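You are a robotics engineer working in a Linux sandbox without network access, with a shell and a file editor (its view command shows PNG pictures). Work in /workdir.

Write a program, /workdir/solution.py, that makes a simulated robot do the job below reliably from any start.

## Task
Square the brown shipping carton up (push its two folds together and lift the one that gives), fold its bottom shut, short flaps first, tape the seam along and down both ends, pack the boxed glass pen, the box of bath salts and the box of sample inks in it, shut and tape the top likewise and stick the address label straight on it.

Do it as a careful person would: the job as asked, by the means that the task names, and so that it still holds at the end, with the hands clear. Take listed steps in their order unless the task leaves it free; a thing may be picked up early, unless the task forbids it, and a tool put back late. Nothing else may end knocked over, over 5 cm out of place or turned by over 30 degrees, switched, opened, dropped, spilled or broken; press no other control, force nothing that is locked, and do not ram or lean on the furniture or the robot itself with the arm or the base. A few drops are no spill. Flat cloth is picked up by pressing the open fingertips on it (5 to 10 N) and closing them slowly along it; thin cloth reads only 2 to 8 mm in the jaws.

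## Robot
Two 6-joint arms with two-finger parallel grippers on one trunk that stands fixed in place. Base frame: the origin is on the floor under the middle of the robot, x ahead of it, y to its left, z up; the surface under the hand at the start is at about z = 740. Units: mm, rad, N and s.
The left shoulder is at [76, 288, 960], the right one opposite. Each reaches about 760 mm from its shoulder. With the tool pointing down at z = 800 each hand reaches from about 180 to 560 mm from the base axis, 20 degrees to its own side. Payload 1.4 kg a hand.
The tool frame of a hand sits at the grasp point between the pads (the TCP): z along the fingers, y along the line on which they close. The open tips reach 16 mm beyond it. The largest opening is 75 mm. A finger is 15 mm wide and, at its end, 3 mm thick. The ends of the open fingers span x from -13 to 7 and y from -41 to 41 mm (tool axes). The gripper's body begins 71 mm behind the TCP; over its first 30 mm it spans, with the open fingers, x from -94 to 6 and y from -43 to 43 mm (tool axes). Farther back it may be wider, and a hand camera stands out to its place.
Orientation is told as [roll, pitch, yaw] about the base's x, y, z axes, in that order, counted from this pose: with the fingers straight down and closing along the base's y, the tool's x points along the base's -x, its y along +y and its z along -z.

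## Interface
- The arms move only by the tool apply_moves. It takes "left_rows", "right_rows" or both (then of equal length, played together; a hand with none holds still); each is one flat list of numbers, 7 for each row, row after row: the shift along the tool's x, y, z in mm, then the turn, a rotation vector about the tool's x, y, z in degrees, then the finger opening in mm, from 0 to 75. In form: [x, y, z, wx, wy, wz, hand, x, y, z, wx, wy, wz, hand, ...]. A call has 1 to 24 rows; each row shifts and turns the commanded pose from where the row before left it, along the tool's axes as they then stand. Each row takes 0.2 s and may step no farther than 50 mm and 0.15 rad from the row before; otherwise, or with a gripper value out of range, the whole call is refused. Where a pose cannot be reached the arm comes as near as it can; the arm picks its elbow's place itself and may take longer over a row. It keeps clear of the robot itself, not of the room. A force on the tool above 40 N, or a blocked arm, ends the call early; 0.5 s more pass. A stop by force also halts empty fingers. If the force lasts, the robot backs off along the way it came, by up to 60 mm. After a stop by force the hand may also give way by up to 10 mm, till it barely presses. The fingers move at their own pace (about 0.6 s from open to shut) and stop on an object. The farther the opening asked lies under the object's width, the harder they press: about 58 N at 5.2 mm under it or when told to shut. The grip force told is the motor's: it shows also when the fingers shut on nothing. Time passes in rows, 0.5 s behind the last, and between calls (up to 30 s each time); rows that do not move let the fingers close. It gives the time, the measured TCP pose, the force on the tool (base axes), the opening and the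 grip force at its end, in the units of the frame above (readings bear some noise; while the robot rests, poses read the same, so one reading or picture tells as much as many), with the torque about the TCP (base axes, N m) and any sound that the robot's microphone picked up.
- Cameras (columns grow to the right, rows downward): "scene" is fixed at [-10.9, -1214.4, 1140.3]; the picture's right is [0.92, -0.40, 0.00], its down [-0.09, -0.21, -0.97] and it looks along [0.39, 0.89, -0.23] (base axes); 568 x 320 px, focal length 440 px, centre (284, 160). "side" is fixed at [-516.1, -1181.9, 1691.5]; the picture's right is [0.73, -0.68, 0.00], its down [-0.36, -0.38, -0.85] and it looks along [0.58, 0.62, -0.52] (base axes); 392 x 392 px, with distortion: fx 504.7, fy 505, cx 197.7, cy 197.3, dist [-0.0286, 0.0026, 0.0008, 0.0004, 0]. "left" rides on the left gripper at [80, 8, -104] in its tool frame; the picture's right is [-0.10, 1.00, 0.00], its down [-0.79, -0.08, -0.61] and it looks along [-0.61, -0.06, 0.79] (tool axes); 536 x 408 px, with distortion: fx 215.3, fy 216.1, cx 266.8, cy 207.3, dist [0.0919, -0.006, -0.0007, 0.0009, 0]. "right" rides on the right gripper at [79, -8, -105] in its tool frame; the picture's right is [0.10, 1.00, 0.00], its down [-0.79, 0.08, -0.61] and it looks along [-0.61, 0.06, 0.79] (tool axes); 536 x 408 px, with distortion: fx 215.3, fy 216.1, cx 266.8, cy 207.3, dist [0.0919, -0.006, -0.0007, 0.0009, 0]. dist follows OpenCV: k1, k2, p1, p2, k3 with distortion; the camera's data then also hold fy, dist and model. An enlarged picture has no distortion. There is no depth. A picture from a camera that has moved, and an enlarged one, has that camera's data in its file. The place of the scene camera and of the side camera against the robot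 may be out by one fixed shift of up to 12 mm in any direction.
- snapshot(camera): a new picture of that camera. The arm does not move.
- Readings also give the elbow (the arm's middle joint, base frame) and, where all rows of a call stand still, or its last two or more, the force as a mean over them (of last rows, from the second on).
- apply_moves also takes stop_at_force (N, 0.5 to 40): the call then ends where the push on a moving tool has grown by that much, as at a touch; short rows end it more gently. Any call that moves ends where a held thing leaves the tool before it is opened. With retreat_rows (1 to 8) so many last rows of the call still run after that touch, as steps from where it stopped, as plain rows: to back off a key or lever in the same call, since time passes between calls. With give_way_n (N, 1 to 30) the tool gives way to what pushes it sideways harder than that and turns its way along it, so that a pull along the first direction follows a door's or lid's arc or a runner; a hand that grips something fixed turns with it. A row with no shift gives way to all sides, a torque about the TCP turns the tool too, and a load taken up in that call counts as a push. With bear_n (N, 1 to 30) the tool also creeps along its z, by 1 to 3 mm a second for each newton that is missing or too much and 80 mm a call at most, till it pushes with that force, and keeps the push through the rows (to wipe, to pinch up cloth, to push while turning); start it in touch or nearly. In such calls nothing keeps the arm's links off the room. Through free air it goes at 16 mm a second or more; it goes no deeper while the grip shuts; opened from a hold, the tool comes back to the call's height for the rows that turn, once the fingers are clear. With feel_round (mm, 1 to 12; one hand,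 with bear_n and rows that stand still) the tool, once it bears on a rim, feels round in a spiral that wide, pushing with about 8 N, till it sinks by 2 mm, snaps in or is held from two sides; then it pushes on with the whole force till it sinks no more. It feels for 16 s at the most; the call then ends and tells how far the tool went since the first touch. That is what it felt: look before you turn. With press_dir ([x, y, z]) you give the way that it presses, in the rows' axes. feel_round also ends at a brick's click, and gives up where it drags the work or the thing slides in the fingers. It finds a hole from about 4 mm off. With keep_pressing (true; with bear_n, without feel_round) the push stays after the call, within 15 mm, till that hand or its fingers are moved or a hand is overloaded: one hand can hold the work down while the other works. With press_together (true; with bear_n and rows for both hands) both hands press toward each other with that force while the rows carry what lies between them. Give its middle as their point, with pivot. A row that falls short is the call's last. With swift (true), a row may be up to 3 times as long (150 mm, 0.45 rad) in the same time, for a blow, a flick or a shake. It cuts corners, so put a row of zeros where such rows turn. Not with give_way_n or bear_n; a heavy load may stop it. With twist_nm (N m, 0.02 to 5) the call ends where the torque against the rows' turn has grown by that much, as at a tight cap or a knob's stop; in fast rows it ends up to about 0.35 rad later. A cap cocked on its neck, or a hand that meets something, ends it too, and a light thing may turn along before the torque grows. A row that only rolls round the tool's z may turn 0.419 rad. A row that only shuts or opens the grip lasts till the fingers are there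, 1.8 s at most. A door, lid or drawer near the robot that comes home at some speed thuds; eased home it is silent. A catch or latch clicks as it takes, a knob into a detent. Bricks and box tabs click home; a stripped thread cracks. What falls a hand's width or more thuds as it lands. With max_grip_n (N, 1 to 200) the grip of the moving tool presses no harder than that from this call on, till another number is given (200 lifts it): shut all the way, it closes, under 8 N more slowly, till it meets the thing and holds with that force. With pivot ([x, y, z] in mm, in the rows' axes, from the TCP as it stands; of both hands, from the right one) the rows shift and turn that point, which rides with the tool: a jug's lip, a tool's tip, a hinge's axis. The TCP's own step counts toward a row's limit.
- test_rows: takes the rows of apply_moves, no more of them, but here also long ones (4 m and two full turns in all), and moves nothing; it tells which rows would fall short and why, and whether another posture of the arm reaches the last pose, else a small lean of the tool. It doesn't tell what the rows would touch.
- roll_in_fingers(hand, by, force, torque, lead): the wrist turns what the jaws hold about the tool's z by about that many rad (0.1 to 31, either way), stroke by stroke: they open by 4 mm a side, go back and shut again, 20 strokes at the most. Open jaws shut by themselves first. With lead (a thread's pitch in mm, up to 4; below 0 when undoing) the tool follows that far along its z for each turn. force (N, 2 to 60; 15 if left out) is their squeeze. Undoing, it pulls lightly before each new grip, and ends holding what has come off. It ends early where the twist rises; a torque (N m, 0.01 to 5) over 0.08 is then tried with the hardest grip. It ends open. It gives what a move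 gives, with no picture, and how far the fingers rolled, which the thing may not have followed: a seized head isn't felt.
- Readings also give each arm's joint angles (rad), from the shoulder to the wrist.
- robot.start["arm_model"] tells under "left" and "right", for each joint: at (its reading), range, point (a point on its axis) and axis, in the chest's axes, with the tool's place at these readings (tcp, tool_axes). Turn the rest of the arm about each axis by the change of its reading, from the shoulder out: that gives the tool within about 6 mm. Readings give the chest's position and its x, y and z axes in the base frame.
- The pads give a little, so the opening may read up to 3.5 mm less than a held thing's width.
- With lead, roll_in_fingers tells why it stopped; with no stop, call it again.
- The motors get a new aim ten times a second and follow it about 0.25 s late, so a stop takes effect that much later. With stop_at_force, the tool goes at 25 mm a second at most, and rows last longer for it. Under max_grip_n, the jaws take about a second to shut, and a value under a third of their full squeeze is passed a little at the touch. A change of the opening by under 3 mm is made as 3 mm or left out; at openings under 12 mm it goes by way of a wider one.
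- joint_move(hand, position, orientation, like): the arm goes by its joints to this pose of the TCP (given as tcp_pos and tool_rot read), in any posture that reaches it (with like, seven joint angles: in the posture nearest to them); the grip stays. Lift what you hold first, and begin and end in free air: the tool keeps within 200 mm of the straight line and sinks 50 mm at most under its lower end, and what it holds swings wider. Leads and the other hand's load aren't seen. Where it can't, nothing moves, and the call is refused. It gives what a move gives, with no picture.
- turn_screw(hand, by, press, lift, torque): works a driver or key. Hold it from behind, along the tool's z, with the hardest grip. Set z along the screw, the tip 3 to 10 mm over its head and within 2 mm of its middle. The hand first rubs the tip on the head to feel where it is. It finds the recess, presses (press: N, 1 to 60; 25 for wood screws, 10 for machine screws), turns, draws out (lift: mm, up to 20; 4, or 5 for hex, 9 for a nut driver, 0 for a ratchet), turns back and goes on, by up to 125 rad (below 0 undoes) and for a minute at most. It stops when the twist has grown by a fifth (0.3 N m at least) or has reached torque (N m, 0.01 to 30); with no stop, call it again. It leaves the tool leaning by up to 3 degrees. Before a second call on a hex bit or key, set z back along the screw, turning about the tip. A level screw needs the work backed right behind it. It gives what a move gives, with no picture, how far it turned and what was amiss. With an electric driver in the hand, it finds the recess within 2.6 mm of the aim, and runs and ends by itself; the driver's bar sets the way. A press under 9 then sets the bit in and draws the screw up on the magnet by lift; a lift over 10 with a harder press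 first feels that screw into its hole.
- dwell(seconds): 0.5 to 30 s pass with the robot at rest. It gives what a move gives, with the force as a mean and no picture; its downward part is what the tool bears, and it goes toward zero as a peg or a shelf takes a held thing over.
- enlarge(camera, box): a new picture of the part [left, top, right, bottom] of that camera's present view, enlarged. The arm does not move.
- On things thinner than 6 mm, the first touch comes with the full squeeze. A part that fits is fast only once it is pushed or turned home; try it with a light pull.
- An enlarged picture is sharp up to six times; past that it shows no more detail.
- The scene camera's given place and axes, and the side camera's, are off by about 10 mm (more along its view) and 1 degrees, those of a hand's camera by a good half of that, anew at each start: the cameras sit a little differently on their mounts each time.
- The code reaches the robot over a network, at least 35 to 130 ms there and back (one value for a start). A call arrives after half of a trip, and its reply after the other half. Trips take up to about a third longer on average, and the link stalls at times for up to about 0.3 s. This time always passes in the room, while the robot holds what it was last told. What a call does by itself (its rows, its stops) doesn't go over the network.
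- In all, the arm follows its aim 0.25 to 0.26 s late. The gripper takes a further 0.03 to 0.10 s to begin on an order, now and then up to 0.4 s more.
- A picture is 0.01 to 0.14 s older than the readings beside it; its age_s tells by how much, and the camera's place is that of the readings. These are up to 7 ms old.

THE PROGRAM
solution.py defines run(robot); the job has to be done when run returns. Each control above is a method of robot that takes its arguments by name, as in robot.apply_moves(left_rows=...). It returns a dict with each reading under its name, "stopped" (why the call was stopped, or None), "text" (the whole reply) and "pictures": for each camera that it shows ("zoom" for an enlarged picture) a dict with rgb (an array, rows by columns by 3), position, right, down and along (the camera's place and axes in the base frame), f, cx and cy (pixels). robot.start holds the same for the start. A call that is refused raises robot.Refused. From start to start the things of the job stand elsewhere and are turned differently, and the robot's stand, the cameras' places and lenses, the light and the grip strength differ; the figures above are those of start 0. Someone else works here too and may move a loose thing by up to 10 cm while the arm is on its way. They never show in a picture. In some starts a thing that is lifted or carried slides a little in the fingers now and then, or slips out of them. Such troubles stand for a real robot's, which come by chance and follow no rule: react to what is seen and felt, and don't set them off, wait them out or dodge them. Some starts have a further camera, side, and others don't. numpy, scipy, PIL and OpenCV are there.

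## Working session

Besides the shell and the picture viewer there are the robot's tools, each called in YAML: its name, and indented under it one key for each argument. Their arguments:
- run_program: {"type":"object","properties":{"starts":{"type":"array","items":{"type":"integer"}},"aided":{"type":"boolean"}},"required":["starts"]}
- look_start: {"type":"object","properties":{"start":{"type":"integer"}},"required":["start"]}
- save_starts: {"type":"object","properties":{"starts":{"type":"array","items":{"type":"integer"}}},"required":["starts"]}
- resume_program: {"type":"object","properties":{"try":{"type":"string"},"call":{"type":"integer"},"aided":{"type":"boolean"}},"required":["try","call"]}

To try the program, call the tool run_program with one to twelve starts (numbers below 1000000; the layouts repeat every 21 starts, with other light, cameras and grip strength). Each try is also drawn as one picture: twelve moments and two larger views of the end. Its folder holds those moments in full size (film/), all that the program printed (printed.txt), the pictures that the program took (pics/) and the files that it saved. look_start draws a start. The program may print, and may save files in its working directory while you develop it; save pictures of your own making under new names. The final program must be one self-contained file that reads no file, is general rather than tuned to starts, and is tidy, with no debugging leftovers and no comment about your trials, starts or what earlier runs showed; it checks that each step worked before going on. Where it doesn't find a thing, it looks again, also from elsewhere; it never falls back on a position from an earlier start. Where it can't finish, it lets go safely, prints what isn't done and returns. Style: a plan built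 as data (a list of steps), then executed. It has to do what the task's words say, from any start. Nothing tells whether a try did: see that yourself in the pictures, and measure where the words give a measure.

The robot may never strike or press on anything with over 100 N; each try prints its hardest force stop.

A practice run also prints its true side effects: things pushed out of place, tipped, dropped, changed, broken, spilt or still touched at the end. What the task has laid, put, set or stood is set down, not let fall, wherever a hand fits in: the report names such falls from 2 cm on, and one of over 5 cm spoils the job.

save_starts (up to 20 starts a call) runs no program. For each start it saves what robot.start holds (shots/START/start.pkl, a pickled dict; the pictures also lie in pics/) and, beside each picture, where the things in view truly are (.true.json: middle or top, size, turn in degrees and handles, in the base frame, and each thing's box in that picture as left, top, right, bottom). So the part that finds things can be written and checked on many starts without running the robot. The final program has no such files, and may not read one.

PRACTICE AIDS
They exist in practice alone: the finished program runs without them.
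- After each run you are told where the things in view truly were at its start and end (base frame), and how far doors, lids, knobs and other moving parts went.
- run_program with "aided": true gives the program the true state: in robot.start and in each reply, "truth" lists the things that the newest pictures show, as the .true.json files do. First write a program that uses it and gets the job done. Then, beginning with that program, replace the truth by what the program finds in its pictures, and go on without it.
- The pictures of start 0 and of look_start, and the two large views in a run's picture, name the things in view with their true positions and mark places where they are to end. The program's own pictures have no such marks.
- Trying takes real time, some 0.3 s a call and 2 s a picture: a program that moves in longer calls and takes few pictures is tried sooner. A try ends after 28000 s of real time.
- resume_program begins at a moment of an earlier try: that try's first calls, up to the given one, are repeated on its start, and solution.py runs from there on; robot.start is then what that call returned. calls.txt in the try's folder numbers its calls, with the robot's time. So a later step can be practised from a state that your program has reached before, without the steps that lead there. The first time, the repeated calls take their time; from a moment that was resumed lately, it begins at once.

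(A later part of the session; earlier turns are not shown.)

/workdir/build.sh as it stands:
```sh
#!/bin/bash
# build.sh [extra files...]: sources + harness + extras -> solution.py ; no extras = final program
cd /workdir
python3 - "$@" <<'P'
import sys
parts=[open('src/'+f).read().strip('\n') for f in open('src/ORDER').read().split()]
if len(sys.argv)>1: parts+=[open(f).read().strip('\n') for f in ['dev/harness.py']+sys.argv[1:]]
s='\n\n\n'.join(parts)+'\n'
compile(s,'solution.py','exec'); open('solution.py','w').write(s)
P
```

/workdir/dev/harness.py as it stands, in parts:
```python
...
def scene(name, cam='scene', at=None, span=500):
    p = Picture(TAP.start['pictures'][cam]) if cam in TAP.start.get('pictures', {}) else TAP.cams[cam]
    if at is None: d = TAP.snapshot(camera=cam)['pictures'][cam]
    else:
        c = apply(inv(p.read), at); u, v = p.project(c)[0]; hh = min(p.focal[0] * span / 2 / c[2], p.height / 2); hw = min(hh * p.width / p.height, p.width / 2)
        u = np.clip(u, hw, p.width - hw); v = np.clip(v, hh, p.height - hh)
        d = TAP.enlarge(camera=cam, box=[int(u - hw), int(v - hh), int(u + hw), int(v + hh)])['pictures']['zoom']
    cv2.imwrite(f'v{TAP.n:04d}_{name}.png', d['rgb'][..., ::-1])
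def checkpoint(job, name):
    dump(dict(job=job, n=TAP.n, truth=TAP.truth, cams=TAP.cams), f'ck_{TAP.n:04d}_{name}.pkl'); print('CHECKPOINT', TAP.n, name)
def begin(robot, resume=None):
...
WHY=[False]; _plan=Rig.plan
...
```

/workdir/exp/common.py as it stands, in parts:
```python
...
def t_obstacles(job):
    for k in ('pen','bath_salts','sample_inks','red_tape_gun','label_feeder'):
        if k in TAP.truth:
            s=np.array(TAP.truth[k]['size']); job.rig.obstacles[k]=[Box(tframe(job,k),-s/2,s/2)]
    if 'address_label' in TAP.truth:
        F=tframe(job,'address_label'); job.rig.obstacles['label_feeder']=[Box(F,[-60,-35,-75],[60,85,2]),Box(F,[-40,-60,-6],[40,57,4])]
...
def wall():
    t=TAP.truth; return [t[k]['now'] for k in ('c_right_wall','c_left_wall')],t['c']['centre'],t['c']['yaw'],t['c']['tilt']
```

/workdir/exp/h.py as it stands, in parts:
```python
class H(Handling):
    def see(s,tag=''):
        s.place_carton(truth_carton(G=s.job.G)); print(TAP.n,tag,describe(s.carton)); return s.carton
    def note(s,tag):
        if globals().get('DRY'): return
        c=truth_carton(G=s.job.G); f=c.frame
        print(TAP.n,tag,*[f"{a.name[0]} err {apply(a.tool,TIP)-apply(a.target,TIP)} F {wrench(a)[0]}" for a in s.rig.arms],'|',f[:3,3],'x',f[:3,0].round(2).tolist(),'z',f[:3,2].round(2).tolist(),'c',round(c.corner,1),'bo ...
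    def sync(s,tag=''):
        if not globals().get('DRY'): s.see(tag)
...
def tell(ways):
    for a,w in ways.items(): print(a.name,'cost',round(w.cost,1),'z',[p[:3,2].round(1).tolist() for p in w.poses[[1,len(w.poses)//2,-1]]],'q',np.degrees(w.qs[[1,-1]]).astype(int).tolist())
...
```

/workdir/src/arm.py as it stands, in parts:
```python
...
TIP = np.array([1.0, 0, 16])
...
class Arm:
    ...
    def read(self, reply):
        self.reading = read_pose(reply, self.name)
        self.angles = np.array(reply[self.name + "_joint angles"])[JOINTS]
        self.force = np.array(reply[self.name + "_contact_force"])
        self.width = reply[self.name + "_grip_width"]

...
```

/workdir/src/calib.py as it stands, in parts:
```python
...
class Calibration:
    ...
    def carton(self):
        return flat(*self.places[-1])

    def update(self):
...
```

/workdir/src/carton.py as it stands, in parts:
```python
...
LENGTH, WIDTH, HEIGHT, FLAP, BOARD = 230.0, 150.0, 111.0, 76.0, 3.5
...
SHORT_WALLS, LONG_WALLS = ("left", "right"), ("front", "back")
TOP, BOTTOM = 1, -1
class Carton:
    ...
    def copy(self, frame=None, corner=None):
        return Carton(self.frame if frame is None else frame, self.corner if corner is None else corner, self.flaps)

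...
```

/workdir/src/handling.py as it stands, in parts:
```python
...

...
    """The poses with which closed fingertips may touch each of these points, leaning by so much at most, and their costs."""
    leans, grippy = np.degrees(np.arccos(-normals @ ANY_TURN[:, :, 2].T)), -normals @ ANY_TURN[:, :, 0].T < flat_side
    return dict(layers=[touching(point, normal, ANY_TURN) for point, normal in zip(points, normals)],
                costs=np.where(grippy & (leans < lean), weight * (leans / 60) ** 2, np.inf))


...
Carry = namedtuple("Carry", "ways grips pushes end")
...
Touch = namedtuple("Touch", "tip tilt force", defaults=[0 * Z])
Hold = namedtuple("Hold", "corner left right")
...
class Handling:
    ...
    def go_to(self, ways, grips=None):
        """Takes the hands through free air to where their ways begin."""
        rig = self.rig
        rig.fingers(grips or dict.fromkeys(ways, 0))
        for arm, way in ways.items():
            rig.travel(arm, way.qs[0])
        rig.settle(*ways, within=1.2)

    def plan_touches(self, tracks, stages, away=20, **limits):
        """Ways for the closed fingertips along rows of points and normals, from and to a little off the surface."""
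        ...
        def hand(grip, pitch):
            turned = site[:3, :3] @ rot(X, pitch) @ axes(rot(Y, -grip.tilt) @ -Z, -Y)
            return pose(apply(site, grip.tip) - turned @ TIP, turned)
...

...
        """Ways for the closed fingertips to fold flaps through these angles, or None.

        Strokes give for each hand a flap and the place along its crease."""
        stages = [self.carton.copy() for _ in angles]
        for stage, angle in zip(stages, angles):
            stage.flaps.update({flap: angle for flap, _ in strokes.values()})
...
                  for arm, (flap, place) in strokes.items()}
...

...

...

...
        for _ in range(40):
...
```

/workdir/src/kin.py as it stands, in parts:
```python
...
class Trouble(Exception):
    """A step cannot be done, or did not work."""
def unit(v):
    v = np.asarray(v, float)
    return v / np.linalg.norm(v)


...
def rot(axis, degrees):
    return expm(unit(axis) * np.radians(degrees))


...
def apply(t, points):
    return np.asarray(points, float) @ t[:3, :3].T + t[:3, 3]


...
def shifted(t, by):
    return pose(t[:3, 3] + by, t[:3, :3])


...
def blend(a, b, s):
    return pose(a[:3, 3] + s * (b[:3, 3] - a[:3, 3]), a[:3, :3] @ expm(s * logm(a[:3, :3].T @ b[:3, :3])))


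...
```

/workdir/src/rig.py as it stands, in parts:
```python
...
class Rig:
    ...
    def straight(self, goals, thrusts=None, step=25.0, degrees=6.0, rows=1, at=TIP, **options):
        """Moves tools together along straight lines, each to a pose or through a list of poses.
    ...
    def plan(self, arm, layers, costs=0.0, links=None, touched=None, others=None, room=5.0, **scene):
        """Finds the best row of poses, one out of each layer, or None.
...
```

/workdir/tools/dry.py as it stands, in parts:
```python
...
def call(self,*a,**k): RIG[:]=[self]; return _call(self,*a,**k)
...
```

```bash
cd /workdir && d=$(ls -d runs/* | tail -1); sed 's/ z \[[^]]*\] c / c /' $d/printed.txt | cut -c1-220 | head -24
```

```text
160  at [ 418.6 -174.4  871.4] x [0.09, -1.0, -0.0] z [-0.0, 0.0, -1.0] corner 92.4 bot(f,r,b,l) [-1.5 77.1 -1.5 79.5] top [-0.   0.   0.   0.8]
left cost 38.0 z [[-0.1, -1.0, -0.2], [0.2, -0.8, -0.6], [0.3, -0.6, -0.7]] q [[28, 66, 40, 19, 23, 79], [40, 46, 48, 44, 75, 52]]
right cost 4.7 z [[0.8, 0.2, -0.6], [0.8, 0.2, -0.6], [0.8, 0.2, -0.6]] q [[29, -32, 138, 22, 104, 33], [25, -23, 136, 15, 101, 31]]
160  at [ 418.6 -174.4  871.4] x [0.09, -1.0, -0.0] z [-0.0, 0.0, -1.0] corner 92.4 bot(f,r,b,l) [-1.5 77.1 -1.5 79.5] top [-0.   0.   0.   0.8]
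168 0 0.0 0.0 l err [ 1.3  1.1 -5.6] F [-0.6 -0.1 -0.3] r err [-1.9 -0.9 -3.3] F [-1.  -0.6  1.8] | [ 417.6 -174.6  871.4] x [0.1, -1.0, -0.0] c 92.1 bot [ 0 77  0 80] top [0 0 1 1]
169 8 2.8 2.8 l err [ 2.6  3.3 -9.2] F [-3.8 -0.7 -1. ] r err [-2.9 -1.4 -4.6] F [2.8 0.1 0.7] | [ 417.3 -173.8  871.4] x [0.11, -0.99, -0.0] c 91.0 bot [ 7 77  6 79] top [0 0 1 1]
170 16 5.8 6.1 l err [ 4.   4.  -4.2] F [-6.4 -1.6 -2.5] r err [-4.3 -2.2 -6.5] F [ 6.6  0.7 -1.1] | [ 418.7 -173.5  871.4] x [0.13, -0.99, -0.0] c 89.8 bot [13 77 12 79] top [0 0 1 1]
171 26 8.0 8.8 l err [13.8  4.4 -1.6] F [-9.1 -1.9 -4.2] r err [-14.6  -4.  -17.1] F [10.6  1.1 -3.6] | [ 421.4 -173.3  871.4] x [0.14, -0.99, -0.0] c 89.8 bot [14 77 12 79] top [0 0 2 1]
172 26 9.2 11.6 l err [13.2  4.9 -2.8] F [-11.   -1.1  -5.5] r err [-14.8  -6.  -19.4] F [12.5  1.4 -4.4] | [ 421.7 -173.2  871.3] x [0.14, -0.99, -0.0] c 89.9 bot [13 78 13 79] top [0 0 2 1]
173 26 10.4 14.1 l err [12.2  4.4 -3.2] F [-11.6  -1.3  -5.2] r err [-14.3  -7.2 -20.9] F [14.1  1.5 -5.2] | [ 422.9 -172.9  871.3] x [0.14, -0.99, -0.0] c 90.1 bot [13 78 14 79] top [0 0 3 1]
174 38 12.2 15.4 l err [17.7  5.2  3. ] F [-12.2  -1.9  -9. ] r err [-35.3 -18.9 -48.2] F [12.6  1.4 -5. ] | [ 420.2 -173.7  871.4] x [0.14, -0.99, -0.0] c 90.1 bot [ 3 78 14 80] top [2 0 1 1]
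175 38 13.7 14.9 l err [16.4  4.7  3.3] F [-13.5  -1.5 -10.2] r err [-35.3 -18.9 -48.2] F [12.4  1.4 -4.7] | [ 420.2 -173.6  871.4] x [0.14, -0.99, -0.0] c 90.1 bot [ 3 78 15 80] top [2 0 1 1]
176 38 15.1 14.5 l err [13.9  4.1  2.3] F [-14.3  -1.4 -10.6] r err [-36.  -20.8 -50.1] F [11.1  1.3 -2.9] | [ 419.  -174.2  871.4] x [0.15, -0.99, -0.0] c 90.1 bot [ 4 78 15 80] top [ 2  0 -1  1]
177 50 15.5 13.9 l err [21.6 15.   2.8] F [-11.5  -6.5 -14.2] r err [-42.  -21.1 -42.9] F [ 14.7   2.9 -12. ] | [ 419.7 -170.   871.4] x [0.21, -0.98, 0.0] c 90.1 bot [ 5 79 16 80] top [ 4  0 -1  1]
178 50 15.5 11.9 l err [21.2 15.3  2.4] F [-11.5  -6.6 -14.2] r err [-41.6 -21.1 -42.8] F [ 13.6   3.  -10.1] | [ 419.9 -170.   871.3] x [0.21, -0.98, 0.0] c 90.1 bot [ 5 79 17 81] top [ 4  0 -1  1]
179 50 15.5 9.9 l err [21.3 15.5  2. ] F [-11.5  -6.6 -14. ] r err [-41.3 -20.6 -42.5] F [12.6  3.  -8.4] | [ 420.2 -169.8  871.3] x [0.21, -0.98, -0.0] c 90.1 bot [ 4 80 17 81] top [ 4  0 -1  1]
180 62 14.6 7.0 l err [38.2 27.8  3.1] F [ -8.2 -10.2 -17.8] r err [-43.9 -20.9 -36.8] F [ 14.5   4.4 -12.4] | [ 423.9 -169.1  871.4] x [0.21, -0.98, -0.0] c 90.2 bot [ 4 80 18 81] top [1 0 2 1]
181 62 14.6 4.5 l err [36.8 27.4  1.9] F [ -8.2  -9.8 -17.5] r err [-42.3 -20.1 -34.4] F [ 13.9   4.6 -10.2] | [ 425.  -168.7  871.3] x [0.21, -0.98, -0.0] c 90.2 bot [ 3 81 20 82] top [0 0 3 1]
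182 62 14.6 2.3 l err [35.3 27.7  0.9] F [ -8.1  -9.8 -17.3] r err [-42.1 -19.5 -34.1] F [13.2  4.6 -8.1] | [ 425.6 -168.7  871.3] x [0.21, -0.98, -0.0] c 90.2 bot [ 3 82 22 83] top [0 0 3 1]
183 76 13.6 -0.9 l err [53.6 43.   4. ] F [ -6.7  -9.6 -18. ] r err [-35.6 -17.6 -22.9] F [ 16.1   6.1 -10.5] | [ 435.9 -166.4  870.6] x [0.21, -0.98, -0.0] c 90.2 bot [ 2 82 25 84] top [-8  0 11  1]
184 76 13.6 0.0 l err [48.4 41.7 -1.9] F [ -7.   -8.2 -16. ] r err [-31.2 -16.5 -22.1] F [13.7  5.4 -8.9] | [ 439.9 -165.7  870.4] x [0.21, -0.98, -0.0] c 89.7 bot [ 2 86 36 85] top [-6  0 13  1]
185 76 13.6 0.0 l err [49.  42.3 -2.1] F [ -7.1  -8.2 -15.9] r err [-30.9 -16.3 -22.9] F [12.6  5.  -7.7] | [ 440.6 -165.6  870.4] x [0.21, -0.98, -0.0] c 89.7 bot [ 2 86 38 85] top [-6  0 13  1]
186 90 12.6 -1.1 l err [65.2 41.4  5.8] F [ -7.   -5.7 -12.9] r err [-21.8 -10.4 -10.8] F [13.9  5.2 -9.1] | [ 451.  -161.7  869.3] x [0.23, -0.97, -0.0] c 87.5 bot [ 1 88 40 83] top [-1  0 19  0]
187 held l err [64.9 41.7  5. ] F [ -7.1  -5.6 -12.7] r err [-21.4 -10.2 -10.5] F [13.7  5.1 -8.9] | [ 450.9 -161.7  869.3] x [0.23, -0.97, -0.0] c 87.4 bot [ 1 88 41 83] top [-2  0 19  0]
```

```bash
cd /workdir
python3 - <<'E'
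import re
s=open('/workdir/src/handling.py').read()
i=s.index('    def plan_folding(')
s=s[:i]+'''    def plan_folding(self, strokes, angles, radius):
        """Ways for the closed fingertips to fold flaps through these angles, or None.

        Strokes give for each hand a flap and the place along its crease."""
        stages = [self.carton.copy() for _ in angles]
        for stage, angle in zip(stages, angles):
            stage.flaps.update({flap: angle for flap, _ in strokes.values()})
        tracks = {arm: [(apply(stage.flap(*flap), [place, BOARD / 2, radius(angle)]), stage.flap(*flap)[:3, 1]) for stage, angle in zip(stages, angles)]
                  for arm, (flap, place) in strokes.items()}
        ways = self.plan_touches(tracks, stages, away=14, lean=80, flat_side=1, weight=4)
        return ways and Fold(ways, {arm: -np.array(track)[:, 1] for arm, track in tracks.items()}, angles, radius)

    def push_flaps(self, plan, angles, moments, **options):
        """Takes the fingertips to where the flaps have these angles, bearing on them with these moments in N mm.

        Gives the angle that the flaps have reached."""
        places = np.interp(angles, plan.angles, np.arange(len(plan.angles)))
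        steps = [(min(int(place), len(plan.angles) - 2), place) for place in places]
        goals = {arm: [blend(way.poses[k + 1], way.poses[k + 2], place - k) for k, place in steps] for arm, way in plan.ways.items()}
        pushes = {arm: np.array([unit(push[k] + (place - k) * (push[k + 1] - push[k])) for k, place in steps]) for arm, push in plan.pushes.items()}
        self.rig.straight(goals, {arm: push * np.divide(moments, plan.radius(angles))[:, None] for arm, push in pushes.items()}, **options)
        lag = np.mean([(apply(arm.target, TIP) - apply(arm.tool, TIP)) @ push[-1] for arm, push in pushes.items()])
        return angles[-1] - np.degrees(lag / plan.radius(angles[-1]))

    def fold(self, plan, moment):
        """Folds two flaps toward each other step by step, pushing as hard as they turn out to need."""
        self.go_to(plan.ways)
        angle, extra, last = self.push_flaps(plan, plan.angles[:1], [0]), 0.0, plan.angles[-1]
        for _ in range(40):
            aim = min(angle + 9, last)
            angle = self.push_flaps(plan, [aim], [moment(aim) + extra], rows=3)
            self.note(f"{aim:.0f} {angle:.0f} M {moment(aim) + extra:.0f}")
            if aim == last and angle > last - 3:
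                return moment(aim) + extra
            extra = np.clip(extra + 12 * (aim - angle - 1), -0.6 * moment(aim), 550)
        raise Trouble("the flaps do not fold")
'''
s=s.replace('def fingertip_layers(points, normals, lean, flat_side=0.35):','def fingertip_layers(points, normals, lean, flat_side=0.35, weight=1.0):').replace('(leans / 60) ** 2, np.inf','weight * (leans / 60) ** 2, np.inf')
s=s.replace('Touch = namedtuple','Fold = namedtuple("Fold", "ways pushes angles radius")\nTouch = namedtuple',1)
open('/workdir/src/handling.py','w').write(s)
E
cat > exp/e19.py <<'E'
def side_of(c,arm,walls): return max(walls,key=lambda w: arm.side*c.wall(w)[1,3])
def back_off(h,p,M):
    last=p.angles[-1]; A=np.linspace(last,0.6*last-4,5)[1:]
    h.push_flaps(p,A,M*np.array([.7,.4,.1,0]),rows=2)
    h.rig.straight({a:shifted(a.target,22*Z) for a in p.ways}); h.sync('free')
def run(robot):
    WHY[0]=True
    job=begin(robot,'029*/ck_0160*'); rig=job.rig; L,R=rig.arms; h=hand(job); t_obstacles(job); dry=globals().get('DRY')
    c=h.see()
    p=h.plan_folding({a:((side_of(c,a,SHORT_WALLS),BOTTOM),0) for a in rig.arms},np.array([78,90,105,120,137]),lambda a:np.interp(a,[0,90,130],[62,56,52]))
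    M=h.fold(p,lambda a:np.interp(a,[78,137],[0,150])); rig.call('dwell',seconds=12); back_off(h,p,M); checkpoint(job,'short')
    for w in SHORT_WALLS: h.carton.flaps[w,BOTTOM]=90
    p=h.plan_folding({L:(('back',BOTTOM),-20),R:(('front',BOTTOM),20)},np.array([0,15,30,45,60,75,90]),lambda a:np.interp(a,[0,90],[62,56])); tell(p.ways)
    h.sync()
    M=h.fold(p,lambda a:np.interp(a,[0,16,30,50,90],[0,380,480,480,300])); rig.call('dwell',seconds=10); h.note('held'); scene('long',at=c.frame[:3,3]+50*Z)
    back_off(h,p,M); checkpoint(job,'long')
E
./build.sh exp/common.py exp/h.py exp/e19.py && python3 tools/dry.py 4
```

```text
160  at [ 418.6 -174.4  871.4] x [0.09, -1.0, -0.0] z [-0.0, 0.0, -1.0] corner 92.4 bot(f,r,b,l) [-1.5 77.1 -1.5 79.5] top [-0.   0.   0.   0.8]
  no plan left 7 layers: 4:-4['arm'] 5:1['touched'] 6:-7['arm']
CHECKPOINT 174 short
left cost 55.6 z [[-0.1, -1.0, -0.2], [-0.0, -0.7, -0.7], [0.1, -0.5, -0.8]] q [[28, 66, 39, 19, 23, 79], [39, 49, 51, 53, 68, 98]]
right cost 11.1 z [[0.9, -0.0, -0.4], [0.8, 0.2, -0.6], [0.6, 0.3, -0.8]] q [[39, -38, 149, 11, 125, 65], [11, -10, 133, 18, 81, 80]]
CHECKPOINT 198 long
dry ok: robot s 47 cpu s 2
```

resume_program:
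  try: "029_start4"
  call: 160
  aided: true

```text
start 4: the program ran to its end; ended at 442 s after 39 calls; force stops 0; side effects: none; picture: runs/034_start4/film.png
truly, at the start (base frame, mm): brown shipping carton middle [353.0, -154.0, 742.0], turned -77.0 degrees; boxed glass pen middle [313.0, 116.0, 756.0], turned 73.0 degrees; brown shipping carton inside top [305.0, -165.0, 818.0], turned -77.0 degrees; box of bath salts middle [478.0, 219.0, 760.0], turned -14.0 degrees; box of sample inks middle [436.0, 91.0, 762.0], turned -161.0 degrees; address label middle [581.0, 65.0, 815.0], turned -85.0 degrees; brown shipping carton left wall middle [344.0, -115.0, 748.0], turned to 2.0 degrees (shut 90.0, open 0.0); brown shipping carton front bottom flap middle [262.0, -175.0, 742.0], turned to 0.0 degrees (shut 90.0, open 0.0); brown shipping carton back wall middle [386.0, -301.0, 751.0], turned to 178.0 degrees (shut 90.0, open 0.0); brown shipping carton left bottom flap middle [257.0, -135.0, 748.0], turned to 0.0 degrees (shut 90.0, open 0.0); brown shipping carton back bottom flap middle [295.0, -321.0, 751.0], turned to 0.0 degrees (shut 90.0, open 0.0); brown shipping carton front top flap middle [445.0, -134.0, 742.0], turned to 0.0 degrees (shut 90.0, open 0.0); brown shipping carton left top flap middle [432.0, -95.0, 748.0], turned to 0.0 degrees (shut 90.0, open 0.0); brown shipping carton right wall middle [395.0, -340.0, 744.0], turned to 2.0 degrees (shut 90.0, open 0.0); brown shipping carton back top flap middle [478.0, -280.0, 751.0], turned to 0.0 degrees (shut 90.0, open 0.0); brown shipping carton right bottom flap middle [307.0, -359.0, 744.0], turned to -0.0 degrees (shut 90.0, open 0.0)
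truly, at the end (base frame, mm): brown shipping carton middle [399.0, -196.0, 871.0], turned -70.0 degrees; boxed glass pen middle [295.0, 322.0, 756.0], turned 79.0 degrees; brown shipping carton inside top [471.0, -169.0, 921.0], turned -70.0 degrees; box of bath salts middle [502.0, 368.0, 760.0], turned -1.0 degrees; box of sample inks middle [412.0, 321.0, 762.0], turned -151.0 degrees; address label middle [581.0, 65.0, 815.0], turned -85.0 degrees; brown shipping carton front bottom flap middle [402.0, -194.0, 965.0], turned to 5.8 degrees (shut 90.0, open 0.0); brown shipping carton left bottom flap middle [443.0, -98.0, 925.0], turned to 87.1 degrees (shut 90.0, open 0.0); brown shipping carton back bottom flap middle [525.0, -155.0, 959.0], turned to 34.6 degrees (shut 90.0, open 0.0); brown shipping carton right bottom flap middle [501.0, -245.0, 924.0], turned to 88.3 degrees (shut 90.0, open 0.0); brown shipping carton left wall middle [431.0, -62.0, 871.0], turned to 87.5 degrees (shut 90.0, open 0.0); brown shipping carton back wall middle [545.0, -148.0, 871.0], turned to 92.5 degrees (shut 90.0, open 0.0); brown shipping carton right wall middle [513.0, -281.0, 871.0], turned to 87.5 degrees (shut 90.0, open 0.0); brown shipping carton front top flap middle [398.0, -196.0, 778.0], turned to -1.2 degrees (shut 90.0, open 0.0); brown shipping carton left top flap middle [431.0, -63.0, 782.0], turned to 0.8 degrees (shut 90.0, open 0.0); brown shipping carton back top flap middle [544.0, -148.0, 778.0], turned to 1.5 degrees (shut 90.0, open 0.0)
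truly, parts that move: brown shipping carton left wall turns from 90 (shut) to 0 (open) degrees: 2 at the start, 2 to 92.4 on the way, 87.5 at the end; brown shipping carton front bottom flap turns from 90 (shut) to 0 (open) degrees: 0 at the start, -1.5 to 22.2 on the way, 5.8 at the end; brown shipping carton back wall turns from 90 (shut) to 0 (open) degrees: 178 at the start, 87.6 to 178 on the way, 92.5 at the end; brown shipping carton left bottom flap turns from 90 (shut) to 0 (open) degrees: 0 at the start, 0 to 134.3 on the way, 87.1 at the end; brown shipping carton back bottom flap turns from 90 (shut) to 0 (open) degrees: 0 at the start, -1.5 to 61.6 on the way, 34.6 at the end; brown shipping carton front top flap turns from 90 (shut) to 0 (open) degrees: 0 at the start, -1.8 to 0.3 on the way, -1.2 at the end; brown shipping carton left top flap turns from 90 (shut) to 0 (open) degrees: 0 at the start, 0 to 0.8 on the way, 0.8 at the end; brown shipping carton right wall turns from 90 (shut) to 0 (open) degrees: 2 at the start, 2 to 92.4 on the way, 87.5 at the end
 1]
186 16 15 M 372 l err [ 1.9  0.9 -4. ] F [-6.4 -1.1 -2. ] r err [-0.6 -0.5 -0.9] F [ 1.8 -0.1  1.2] | [ 415.5 -174.2  871.4] x [0.12, -0.99, -0.0] z [-0.0, 0.0, -1.0] c 90.8 bot [16 83 12 81] top [0 0 1 1]
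187 24 21 M 432 l err [ 7.3  2.7 -7. ] F [-7.7 -1.7 -3.2] r err [-6.   1.7 -5.9] F [ 9.8  1.1 -3.6] | [ 415.8 -174.4  871.4] x [0.12, -0.99, -0.0] z [-0.0, 0.0, -1.0] c 90.3 bot [21 83 16 81] top [0 0 1 1]
188 30 24 M 500 l err [15.6  4.4 -8.2] F [-9.6 -1.9 -4.9] r err [ -9.6   0.9 -11.8] F [10.6  1.1 -4.1] | [ 419.7 -173.7  871.5] x [0.12, -0.99, 0.0] z [-0.0, -0.0, -1.0] c 90.3 bot [22 83 17 82] top [-1  0  4  1]
189 33 27 M 558 l err [17.7  4.7 -6.3] F [-10.5  -1.5  -4.7] r err [-16.3  -5.5 -24. ] F [ 9.3  1.  -3.1] | [ 421.  -173.6  871.3] x [0.13, -0.99, -0.0] z [-0.0, 0.0, -1.0] c 90.2 bot [22 83 18 82] top [-1  0  4  1]
190 36 32 M 617 l err [16.3  4.8 -6.5] F [-10.7  -1.8  -6. ] r err [-23.4 -11.8 -33.8] F [ 8.3  1.1 -1.9] | [ 421.8 -173.6  871.3] x [0.13, -0.99, 0.0] z [-0.0, -0.0, -1.0] c 89.8 bot [20 83 23 82] top [-1  0  4  1]
191 41 35 M 659 l err [17.9  5.7 -5.1] F [-10.9  -1.8  -7.5] r err [-30.6 -13.4 -35.9] F [10.3  1.4 -4.1] | [ 420.8 -173.6  871.4] x [0.13, -0.99, -0.0] z [-0.0, 0.0, -1.0] c 89.8 bot [17 83 24 83] top [0 0 3 1]
192 44 38 M 712 l err [18.2  5.2 -2.9] F [-11.   -1.6  -7.9] r err [-33.4 -13.7 -33.3] F [10.9  1.4 -5.9] | [ 420.8 -173.6  871.4] x [0.13, -0.99, -0.0] z [0.0, 0.0, -1.0] c 89.8 bot [17 84 26 83] top [0 0 3 1]
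193 47 42 M 773 l err [17.1  4.6 -3.4] F [-11.4  -1.2  -9.3] r err [-36.4 -14.  -33.3] F [11.3  1.4 -7.2] | [ 420.8 -173.6  871.4] x [0.14, -0.99, -0.0] z [-0.0, 0.0, -1.0] c 89.7 bot [16 84 28 84] top [0 0 3 1]
194 51 90 M 817 l err [-55.9   1.5 -42. ] F [-3.4  1.8 -3.9] r err [-17.2 -14.4 -30.9] F [ 4.   0.8 -1.1] | [ 445.5 -174.6  871.4] x [0.27, -0.96, -0.0] z [-0.0, 0.0, -1.0] c 87.4 bot [10 89 62 90] top [-2  0  2  1]
195 90 101 M 160 l err [ -6.    7.1 -17.5] F [-0.4  0.4 -0.1] r err [-6.2 -4.3 -4. ] F [ 0.7  1.1 -2. ] | [ 473.9 -163.2  871.4] x [0.37, -0.93, -0.0] z [0.0, 0.0, -1.0] c 87.5 bot [ 5 88 35 95] top [-2  0  2  1]
196 held l err [ -5.6   6.1 -17.4] F [-0.3  0.3 -0.3] r err [-6.1 -4.3 -3.5] F [ 0.9  1.2 -2.4] | [ 473.9 -163.2  871.4] x [0.37, -0.93, -0.0] z [0.0, 0.0, -1.0] c 87.5 bot [ 5 88 35 95] top [-2  0  2  1]
199 free at [ 474.  -162.6  871.4] x [0.37, -0.93, -0.0] z [-0.0, 0.0, -1.0] corner 87.5 bot(f,r,b,l) [ 5.8 88.3 34.6 87.1] top [-1.2  0.   1.5  0.8]
CHECKPOINT 199 long
```

```bash
cd /workdir && d=$(ls -d runs/* | tail -1); sed 's/ z \[[^]]*\] c / c /' $d/printed.txt | cut -c1-220 | head -20
```

```text
160  at [ 418.6 -174.4  871.4] x [0.09, -1.0, -0.0] z [-0.0, 0.0, -1.0] corner 92.4 bot(f,r,b,l) [-1.5 77.1 -1.5 79.5] top [-0.   0.   0.   0.8]
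  no plan left 7 layers: 4:-4['arm'] 5:1['touched'] 6:-7['arm']
166 87 87 M 23 l err [ 1.1  0.5 -0.3] F [-0.5  0.5  0.5] r err [ 1.4 -0.4 -0.7] F [ 0.1  0.4 -1. ] | [ 418.6 -174.4  871.5] x [0.09, -1.0, -0.0] c 92.4 bot [-2 88 -2 88] top [0 0 1 1]
167 96 96 M 33 l err [1.5 0.1 2. ] F [-0.2 -0.  -0.9] r err [ 1.4 -0.6 -1. ] F [-0.1  0.3 -0.8] | [ 418.6 -174.4  871.5] x [0.09, -1.0, 0.0] c 92.4 bot [-2 97 -2 94] top [0 0 1 1]
168 105 103 M 48 l err [ 1.6 -1.   4.3] F [-0.6  0.7 -0.2] r err [ 1.  -0.3 -0.1] F [-0.1 -0.  -0.7] | [ 418.6 -174.4  871.4] x [0.09, -1.0, 0.0] c 92.4 bot [ -2 104  -2  99] top [0 0 1 1]
169 112 113 M 81 l err [ 1.1  0.7 -3. ] F [-0.8  1.2  0.6] r err [ 1.1 -0.1  0.2] F [ 0.3 -0.2 -2.1] | [ 417.9 -174.5  871.4] x [0.09, -1.0, -0.0] c 92.2 bot [ -2 110  -2 114] top [0 0 1 1]
170 122 120 M 77 l err [ 1.7 -1.9  1.8] F [-0.3  1.  -1.2] r err [1.2 0.9 1.6] F [ 0.5 -0.6 -2.3] | [ 417.9 -174.6  871.5] x [0.09, -1.0, 0.0] c 92.2 bot [ -2 119  -2 118] top [0 0 1 1]
171 129 128 M 110 l err [ 2.1 -1.1  1.5] F [-0.6  1.7 -1.1] r err [ 0.7 -0.3  0.6] F [ 0.4 -1.1 -1.8] | [ 417.9 -174.6  871.4] x [0.09, -1.0, 0.0] c 92.2 bot [ -2 127  -2 126] top [0 0 1 1]
172 137 136 M 132 l err [ 2.3 -0.3  0.6] F [-0.5  1.9 -1.6] r err [ 0.1 -0.5  0.9] F [ 0.7 -1.5 -2.5] | [ 417.8 -174.7  871.4] x [0.09, -1.0, -0.0] c 92.2 bot [ -2 135  -2 134] top [0 0 1 1]
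173 137 136 M 129 l err [ 2.4 -0.5  0.8] F [-0.4  1.8 -1.7] r err [ 0.1 -0.3  1.1] F [ 0.7 -1.5 -2.5] | [ 417.8 -174.6  871.4] x [0.09, -1.0, -0.0] c 92.2 bot [ -2 135  -2 134] top [0 0 1 1]
176 free at [ 417.7 -175.4  871.4] x [0.09, -1.0, 0.0] z [-0.0, -0.0, -1.0] corner 91.6 bot(f,r,b,l) [-1.5 82.9 -1.5 81.2] top [0.2 0.  0.6 0.8]
CHECKPOINT 176 short
right cost 8.8 z [[0.9, -0.0, -0.4], [0.7, -0.1, -0.7], [0.3, 0.2, -0.9]] q [[39, -39, 149, 12, 125, 65], [10, 2, 112, 45, 80, 88]]
left cost 57.9 z [[-0.1, -1.0, -0.2], [0.1, -0.9, -0.4], [0.3, -0.6, -0.7]] q [[28, 66, 39, 19, 23, 79], [44, 42, 61, 35, 78, 32]]
176  at [ 417.7 -175.4  871.4] x [0.09, -1.0, 0.0] z [-0.0, -0.0, -1.0] corner 91.6 bot(f,r,b,l) [-1.5 82.9 -1.5 81.2] top [0.2 0.  0.6 0.8]
185 8 7 M 182 l err [ 1.3  0.1 -3.6] F [-3.2 -0.8 -0.9] r err [-1.4  0.4 -1.2] F [2.9 0.4 0.2] | [ 415.9 -175.1  871.4] x [0.1, -0.99, -0.0] c 91.2 bot [ 8 83  7 81] top [0 0 1 1]
186 16 15 M 372 l err [ 1.9  0.9 -4. ] F [-6.4 -1.1 -2. ] r err [-0.6 -0.5 -0.9] F [ 1.8 -0.1  1.2] | [ 415.5 -174.2  871.4] x [0.12, -0.99, -0.0] c 90.8 bot [16 83 12 81] top [0 0 1 1]
187 24 21 M 432 l err [ 7.3  2.7 -7. ] F [-7.7 -1.7 -3.2] r err [-6.   1.7 -5.9] F [ 9.8  1.1 -3.6] | [ 415.8 -174.4  871.4] x [0.12, -0.99, -0.0] c 90.3 bot [21 83 16 81] top [0 0 1 1]
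188 30 24 M 500 l err [15.6  4.4 -8.2] F [-9.6 -1.9 -4.9] r err [ -9.6   0.9 -11.8] F [10.6  1.1 -4.1] | [ 419.7 -173.7  871.5] x [0.12, -0.99, 0.0] c 90.3 bot [22 83 17 82] top [-1  0  4  1]
189 33 27 M 558 l err [17.7  4.7 -6.3] F [-10.5  -1.5  -4.7] r err [-16.3  -5.5 -24. ] F [ 9.3  1.  -3.1] | [ 421.  -173.6  871.3] x [0.13, -0.99, -0.0] c 90.2 bot [22 83 18 82] top [-1  0  4  1]
```

```bash
cd /workdir
python3 - <<'E'
s=open('/workdir/src/handling.py').read()
s=s.replace('''Fold = namedtuple("Fold", "ways pushes angles radius")''','''Fold = namedtuple("Fold", "ways pushes angles radius creases")''')
s=s.replace('''np.array(track)[:, 1] for arm, track in tracks.items()}, angles, radius)''','''np.array(track)[:, 1] for arm, track in tracks.items()}, angles, radius,
                             {arm: self.carton.flap(*flap, 0) for arm, (flap, _) in strokes.items()})''')
s=s.replace('''        lag = np.mean([(apply(arm.target, TIP) - apply(arm.tool, TIP)) @ push[-1] for arm, push in pushes.items()])
        return angles[-1] - np.degrees(lag / plan.radius(angles[-1]))
''','''        off = sum((apply(arm.tool, TIP) - apply(arm.target, TIP)) @ crease[:3, :3] for arm, crease in plan.creases.items())
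        _, y, z = off / len(goals) + rot(X, angles[-1]) @ Z * plan.radius(angles[-1])
        return np.degrees(np.arctan2(-y, z))
''')
open('/workdir/src/handling.py','w').write(s)
E
cat > exp/e20.py <<'E'
def back_off(h,p,M):
    last=p.angles[-1]; A=np.linspace(last,0.6*last-4,5)[1:]
    h.push_flaps(p,A,M*np.array([.7,.4,.1,0]),rows=2)
    h.rig.straight({a:shifted(a.target,22*Z) for a in p.ways}); h.sync('free')
def run(robot):
    WHY[0]=True
    job=begin(robot,'031*/ck_0197*'); rig=job.rig; L,R=rig.arms; h=hand(job); t_obstacles(job); dry=globals().get('DRY')
    c=h.see()
    for w in SHORT_WALLS: h.carton.flaps[w,BOTTOM]=90
    p=h.plan_folding({L:(('back',BOTTOM),-20),R:(('front',BOTTOM),20)},np.array([0,15,30,45,60,75,90]),lambda a:np.interp(a,[0,90],[60,54])); tell(p.ways)
    h.sync()
    M=h.fold(p,lambda a:np.interp(a,[0,14,25,55,70,90],[0,350,430,430,340,260])); rig.call('dwell',seconds=10); h.note('held'); scene('long',at=c.frame[:3,3]+50*Z)
    back_off(h,p,M); checkpoint(job,'long')
E
cat > tools/log.sh <<'E'
#!/bin/bash
d=$(ls -d /workdir/runs/* | tail -1); sed 's/ z \[[^]]*\] c / c /' $d/printed.txt | cut -c1-${3:-200} | sed -n "${1:-1},${2:-20}p"
E
chmod +x tools/log.sh; ./build.sh exp/common.py exp/h.py exp/e20.py && python3 tools/dry.py 4
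```

```text
197  at [ 418.7 -174.3  871.4] x [0.09, -1.0, 0.0] z [-0.0, -0.0, -1.0] corner 92.2 bot(f,r,b,l) [-1.5 87.9 -1.4 88.4] top [-0.   0.   0.9  0.8]
left cost 55.4 z [[-0.1, -1.0, -0.2], [-0.0, -0.7, -0.7], [0.1, -0.5, -0.8]] q [[28, 66, 40, 19, 23, 79], [39, 50, 50, 54, 68, 98]]
right cost 10.8 z [[0.9, -0.0, -0.4], [0.8, 0.2, -0.6], [0.6, 0.3, -0.8]] q [[39, -38, 149, 11, 125, 65], [11, -11, 133, 18, 81, 80]]
CHECKPOINT 221 long
dry ok: robot s 32 cpu s 1
```

resume_program:
  try: "031_start4"
  call: 197
  aided: true

```text
start 4: the program ran to its end; ended at 560 s after 23 calls; force stops 0; side effects: none; picture: runs/035_start4/film.png
truly, at the start (base frame, mm): brown shipping carton middle [353.0, -154.0, 742.0], turned -77.0 degrees; boxed glass pen middle [313.0, 116.0, 756.0], turned 73.0 degrees; brown shipping carton inside top [305.0, -165.0, 818.0], turned -77.0 degrees; box of bath salts middle [478.0, 219.0, 760.0], turned -14.0 degrees; box of sample inks middle [436.0, 91.0, 762.0], turned -161.0 degrees; address label middle [581.0, 65.0, 815.0], turned -85.0 degrees; brown shipping carton left wall middle [344.0, -115.0, 748.0], turned to 2.0 degrees (shut 90.0, open 0.0); brown shipping carton front bottom flap middle [262.0, -175.0, 742.0], turned to 0.0 degrees (shut 90.0, open 0.0); brown shipping carton back wall middle [386.0, -301.0, 751.0], turned to 178.0 degrees (shut 90.0, open 0.0); brown shipping carton left bottom flap middle [257.0, -135.0, 748.0], turned to 0.0 degrees (shut 90.0, open 0.0); brown shipping carton back bottom flap middle [295.0, -321.0, 751.0], turned to 0.0 degrees (shut 90.0, open 0.0); brown shipping carton front top flap middle [445.0, -134.0, 742.0], turned to 0.0 degrees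 (shut 90.0, open 0.0); brown shipping carton left top flap middle [432.0, -95.0, 748.0], turned to 0.0 degrees (shut 90.0, open 0.0); brown shipping carton right wall middle [395.0, -340.0, 744.0], turned to 2.0 degrees (shut 90.0, open 0.0); brown shipping carton back top flap middle [478.0, -280.0, 751.0], turned to 0.0 degrees (shut 90.0, open 0.0); brown shipping carton right bottom flap middle [307.0, -359.0, 744.0], turned to -0.0 degrees (shut 90.0, open 0.0)
truly, at the end (base frame, mm): brown shipping carton middle [333.0, -193.0, 871.0], turned -83.0 degrees; boxed glass pen middle [295.0, 322.0, 756.0], turned 79.0 degrees; brown shipping carton inside top [409.0, -184.0, 921.0], turned -83.0 degrees; box of bath salts middle [502.0, 368.0, 760.0], turned -1.0 degrees; box of sample inks middle [412.0, 321.0, 762.0], turned -151.0 degrees; address label middle [581.0, 65.0, 815.0], turned -85.0 degrees; brown shipping carton front bottom flap middle [364.0, -189.0, 950.0], turned to 53.1 degrees (shut 90.0, open 0.0); brown shipping carton back bottom flap middle [459.0, -180.0, 954.0], turned to 45.8 degrees (shut 90.0, open 0.0); brown shipping carton left bottom flap middle [400.0, -107.0, 924.0], turned to 88.3 degrees (shut 90.0, open 0.0); brown shipping carton right bottom flap middle [419.0, -263.0, 925.0], turned to 87.9 degrees (shut 90.0, open 0.0); brown shipping carton back wall middle [486.0, -177.0, 871.0], turned to 90.7 degrees (shut 90.0, open 0.0); brown shipping carton left wall middle [396.0, -69.0, 871.0], turned to 89.3 degrees (shut 90.0, open 0.0); brown shipping carton right wall middle [423.0, -301.0, 871.0], turned to 89.3 degrees (shut 90.0, open 0.0); brown shipping carton back top flap middle [486.0, -177.0, 778.0], turned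 to -0.2 degrees (shut 90.0, open 0.0); brown shipping carton front top flap middle [334.0, -193.0, 778.0], turned to 1.5 degrees (shut 90.0, open 0.0); brown shipping carton left top flap middle [396.0, -69.0, 782.0], turned to 0.8 degrees (shut 90.0, open 0.0)
truly, parts that move: brown shipping carton left wall turns from 90 (shut) to 0 (open) degrees: 2 at the start, 2 to 92.2 on the way, 89.3 at the end; brown shipping carton front bottom flap turns from 90 (shut) to 0 (open) degrees: 0 at the start, -1.5 to 90.3 on the way, 53.1 at the end; brown shipping carton back wall turns from 90 (shut) to 0 (open) degrees: 178 at the start, 87.8 to 178 on the way, 90.7 at the end; brown shipping carton left bottom flap turns from 90 (shut) to 0 (open) degrees: 0 at the start, 0 to 90 on the way, 88.3 at the end; brown shipping carton back bottom flap turns from 90 (shut) to 0 (open) degrees: 0 at the start, -1.4 to 78.8 on the way, 45.8 at the end; brown shipping carton front top flap turns from 90 (shut) to 0 (open) degrees: 0 at the start, 0 to 1.5 on the way, 1.5 at the end; brown shipping carton left top flap turns from 90 (shut) to 0 (open) degrees: 0 at the start, 0 to 0.8 on the way, 0.8 at the end; brown shipping carton right wall turns from 90 (shut) to 0 (open) degrees: 2 at the start, 2 to 92.2 on the way, 89.3 at the end
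[0.12, -0.99, -0.0] z [-0.0, 0.0, -1.0] c 91.8 bot [25 88 16 88] top [0 0 1 1]
207 31 28 M 438 l err [ 8.3  2.7 -5.4] F [-7.9 -1.4 -4.5] r err [-2.1  1.5 -2.9] F [ 7.2  0.6 -3.2] | [ 416.  -172.9  871.5] x [0.12, -0.99, -0.0] z [-0.0, 0.0, -1.0] c 91.9 bot [32 88 22 88] top [0 0 1 1]
208 37 40 M 457 l err [  2.6   3.3 -10. ] F [-6.7 -2.  -4.9] r err [-1.5  0.9 -3.8] F [ 5.  -0.  -3.1] | [ 416.  -172.9  871.4] x [0.12, -0.99, -0.0] z [-0.0, 0.0, -1.0] c 91.9 bot [40 88 36 88] top [0 0 1 1]
209 49 51 M 412 l err [ 5.8  6.6 -8.4] F [-6.2 -1.4 -5.5] r err [-1.5  0.6 -4.6] F [ 2.9 -0.7 -3. ] | [ 415.7 -172.9  871.4] x [0.11, -0.99, -0.0] z [-0.0, 0.0, -1.0] c 91.9 bot [52 89 45 88] top [0 0 0 1]
210 60 60 M 336 l err [ 7.9  7.1 -2.7] F [-3.8 -2.5 -6.5] r err [-1.7  0.5 -3. ] F [ 2.  -0.6 -3.2] | [ 415.7 -173.   871.4] x [0.11, -0.99, -0.0] z [-0.0, 0.0, -1.0] c 91.9 bot [63 89 53 89] top [0 0 0 1]
211 69 64 M 271 l err [12.1  7.3  4.2] F [-2.7 -3.1 -6.8] r err [-1.9  0.7 -0. ] F [ 3.8  1.4 -5.9] | [ 415.7 -173.   871.4] x [0.11, -0.99, -0.0] z [-0.0, 0.0, -1.0] c 91.9 bot [69 89 54 89] top [0 0 0 1]
212 73 70 M 306 l err [10.6  6.9  3.7] F [-2.5 -2.8 -7.2] r err [-1.6  0.6 -1.4] F [ 2.1  0.4 -5.1] | [ 415.7 -173.1  871.3] x [0.11, -0.99, -0.0] z [-0.0, 0.0, -1.0] c 91.8 bot [74 89 60 89] top [0 0 0 1]
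213 79 75 M 312 l err [10.2  6.7  6. ] F [-1.8 -3.  -7.6] r err [-1.9  1.  -2.3] F [ 1.5  0.1 -5.1] | [ 415.2 -173.5  871.4] x [0.12, -0.99, -0.0] z [0.0, 0.0, -1.0] c 91.6 bot [81 89 63 89] top [1 0 0 1]
214 84 80 M 322 l err [10.1  6.9  7. ] F [-1.7 -2.4 -7.6] r err [-1.6  1.1 -1.2] F [ 1.   0.1 -5.5] | [ 415.2 -173.5  871.5] x [0.12, -0.99, -0.0] z [-0.0, 0.0, -1.0] c 91.6 bot [85 90 67 89] top [1 0 0 1]
215 89 86 M 340 l err [8.6 6.6 6.7] F [-0.9 -2.5 -8.2] r err [-1.6  1.1 -2.3] F [ 0.6  0.1 -5.9] | [ 415.7 -173.4  871.4] x [0.11, -0.99, -0.0] z [-0.0, 0.0, -1.0] c 91.6 bot [90 90 75 90] top [0 0 0 1]
216 90 87 M 356 l err [9.4 7.  6.7] F [-0.8 -2.6 -8.4] r err [-2.1  1.  -2.1] F [ 1.1  0.5 -7. ] | [ 415.7 -173.4  871.4] x [0.11, -0.99, -0.0] z [-0.0, 0.0, -1.0] c 91.6 bot [90 90 77 90] top [0 0 0 1]
217 held l err [8.5 6.9 5.3] F [-0.8 -2.2 -7.9] r err [-1.8  1.2 -1.1] F [ 1.2  0.6 -7.2] | [ 415.7 -173.4  871.4] x [0.11, -0.99, -0.0] z [0.0, 0.0, -1.0] c 91.6 bot [90 90 79 90] top [0 0 0 1]
220 free at [ 411.8 -176.8  871.4] x [0.13, -0.99, -0.0] z [-0.0, 0.0, -1.0] corner 89.3 bot(f,r,b,l) [53.1 87.9 45.8 88.3] top [ 1.5  0.  -0.2  0.8]
CHECKPOINT 220 long
```

```bash
/workdir/tools/log.sh 4 12
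```

```text
197  at [ 418.7 -174.3  871.4] x [0.09, -1.0, 0.0] z [-0.0, -0.0, -1.0] corner 92.2 bot(f,r,b,l) [-1.5 87.9 -1.4 88.4] top [-0.   0.   0.9  0.8]
204 7 6 M 182 l err [ 2.7  1.4 -8.4] F [-4.1 -0.3 -1.6] r err [0.1 0.8 0.7] F [-0.  -0.5  1.8] | [ 417.6 -173.8  871.4] x [0.1, -0.99, -0.0] c 91.9 bot [ 8 88  6 88] top [0 0 1 1]
205 15 16 M 359 l err [ 1.8  1.4 -8.9] F [-6.2 -1.2 -1.6] r err [0.6 0.5 0. ] F [ 1.3 -0.5  1.4] | [ 416.2 -173.1  871.4] x [0.12, -0.99, -0.0] c 91.7 bot [17 88 12 88] top [0 0 1 1]
206 25 22 M 410 l err [ 7.6  1.8 -6.2] F [-7.9 -0.9 -3.7] r err [-3.2  1.1 -2.9] F [ 8.6  0.9 -3.4] | [ 416.2 -173.   871.4] x [0.12, -0.99, -0.0] c 91.8 bot [25 88 16 88] top [0 0 1 1]
207 31 28 M 438 l err [ 8.3  2.7 -5.4] F [-7.9 -1.4 -4.5] r err [-2.1  1.5 -2.9] F [ 7.2  0.6 -3.2] | [ 416.  -172.9  871.5] x [0.12, -0.99, -0.0] c 91.9 bot [32 88 22 88] top [0 0 1 1]
208 37 40 M 457 l err [  2.6   3.3 -10. ] F [-6.7 -2.  -4.9] r err [-1.5  0.9 -3.8] F [ 5.  -0.  -3.1] | [ 416.  -172.9  871.4] x [0.12, -0.99, -0.0] c 91.9 bot [40 88 36 88] top [0 0 1 1]
209 49 51 M 412 l err [ 5.8  6.6 -8.4] F [-6.2 -1.4 -5.5] r err [-1.5  0.6 -4.6] F [ 2.9 -0.7 -3. ] | [ 415.7 -172.9  871.4] x [0.11, -0.99, -0.0] c 91.9 bot [52 89 45 88] top [0 0 0 1]
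210 60 60 M 336 l err [ 7.9  7.1 -2.7] F [-3.8 -2.5 -6.5] r err [-1.7  0.5 -3. ] F [ 2.  -0.6 -3.2] | [ 415.7 -173.   871.4] x [0.11, -0.99, -0.0] c 91.9 bot [63 89 53 89] top [0 0 0 1]
211 69 64 M 271 l err [12.1  7.3  4.2] F [-2.7 -3.1 -6.8] r err [-1.9  0.7 -0. ] F [ 3.8  1.4 -5.9] | [ 415.7 -173.   871.4] x [0.11, -0.99, -0.0] c 91.9 bot [69 89 54 89] top [0 0 0 1]
```

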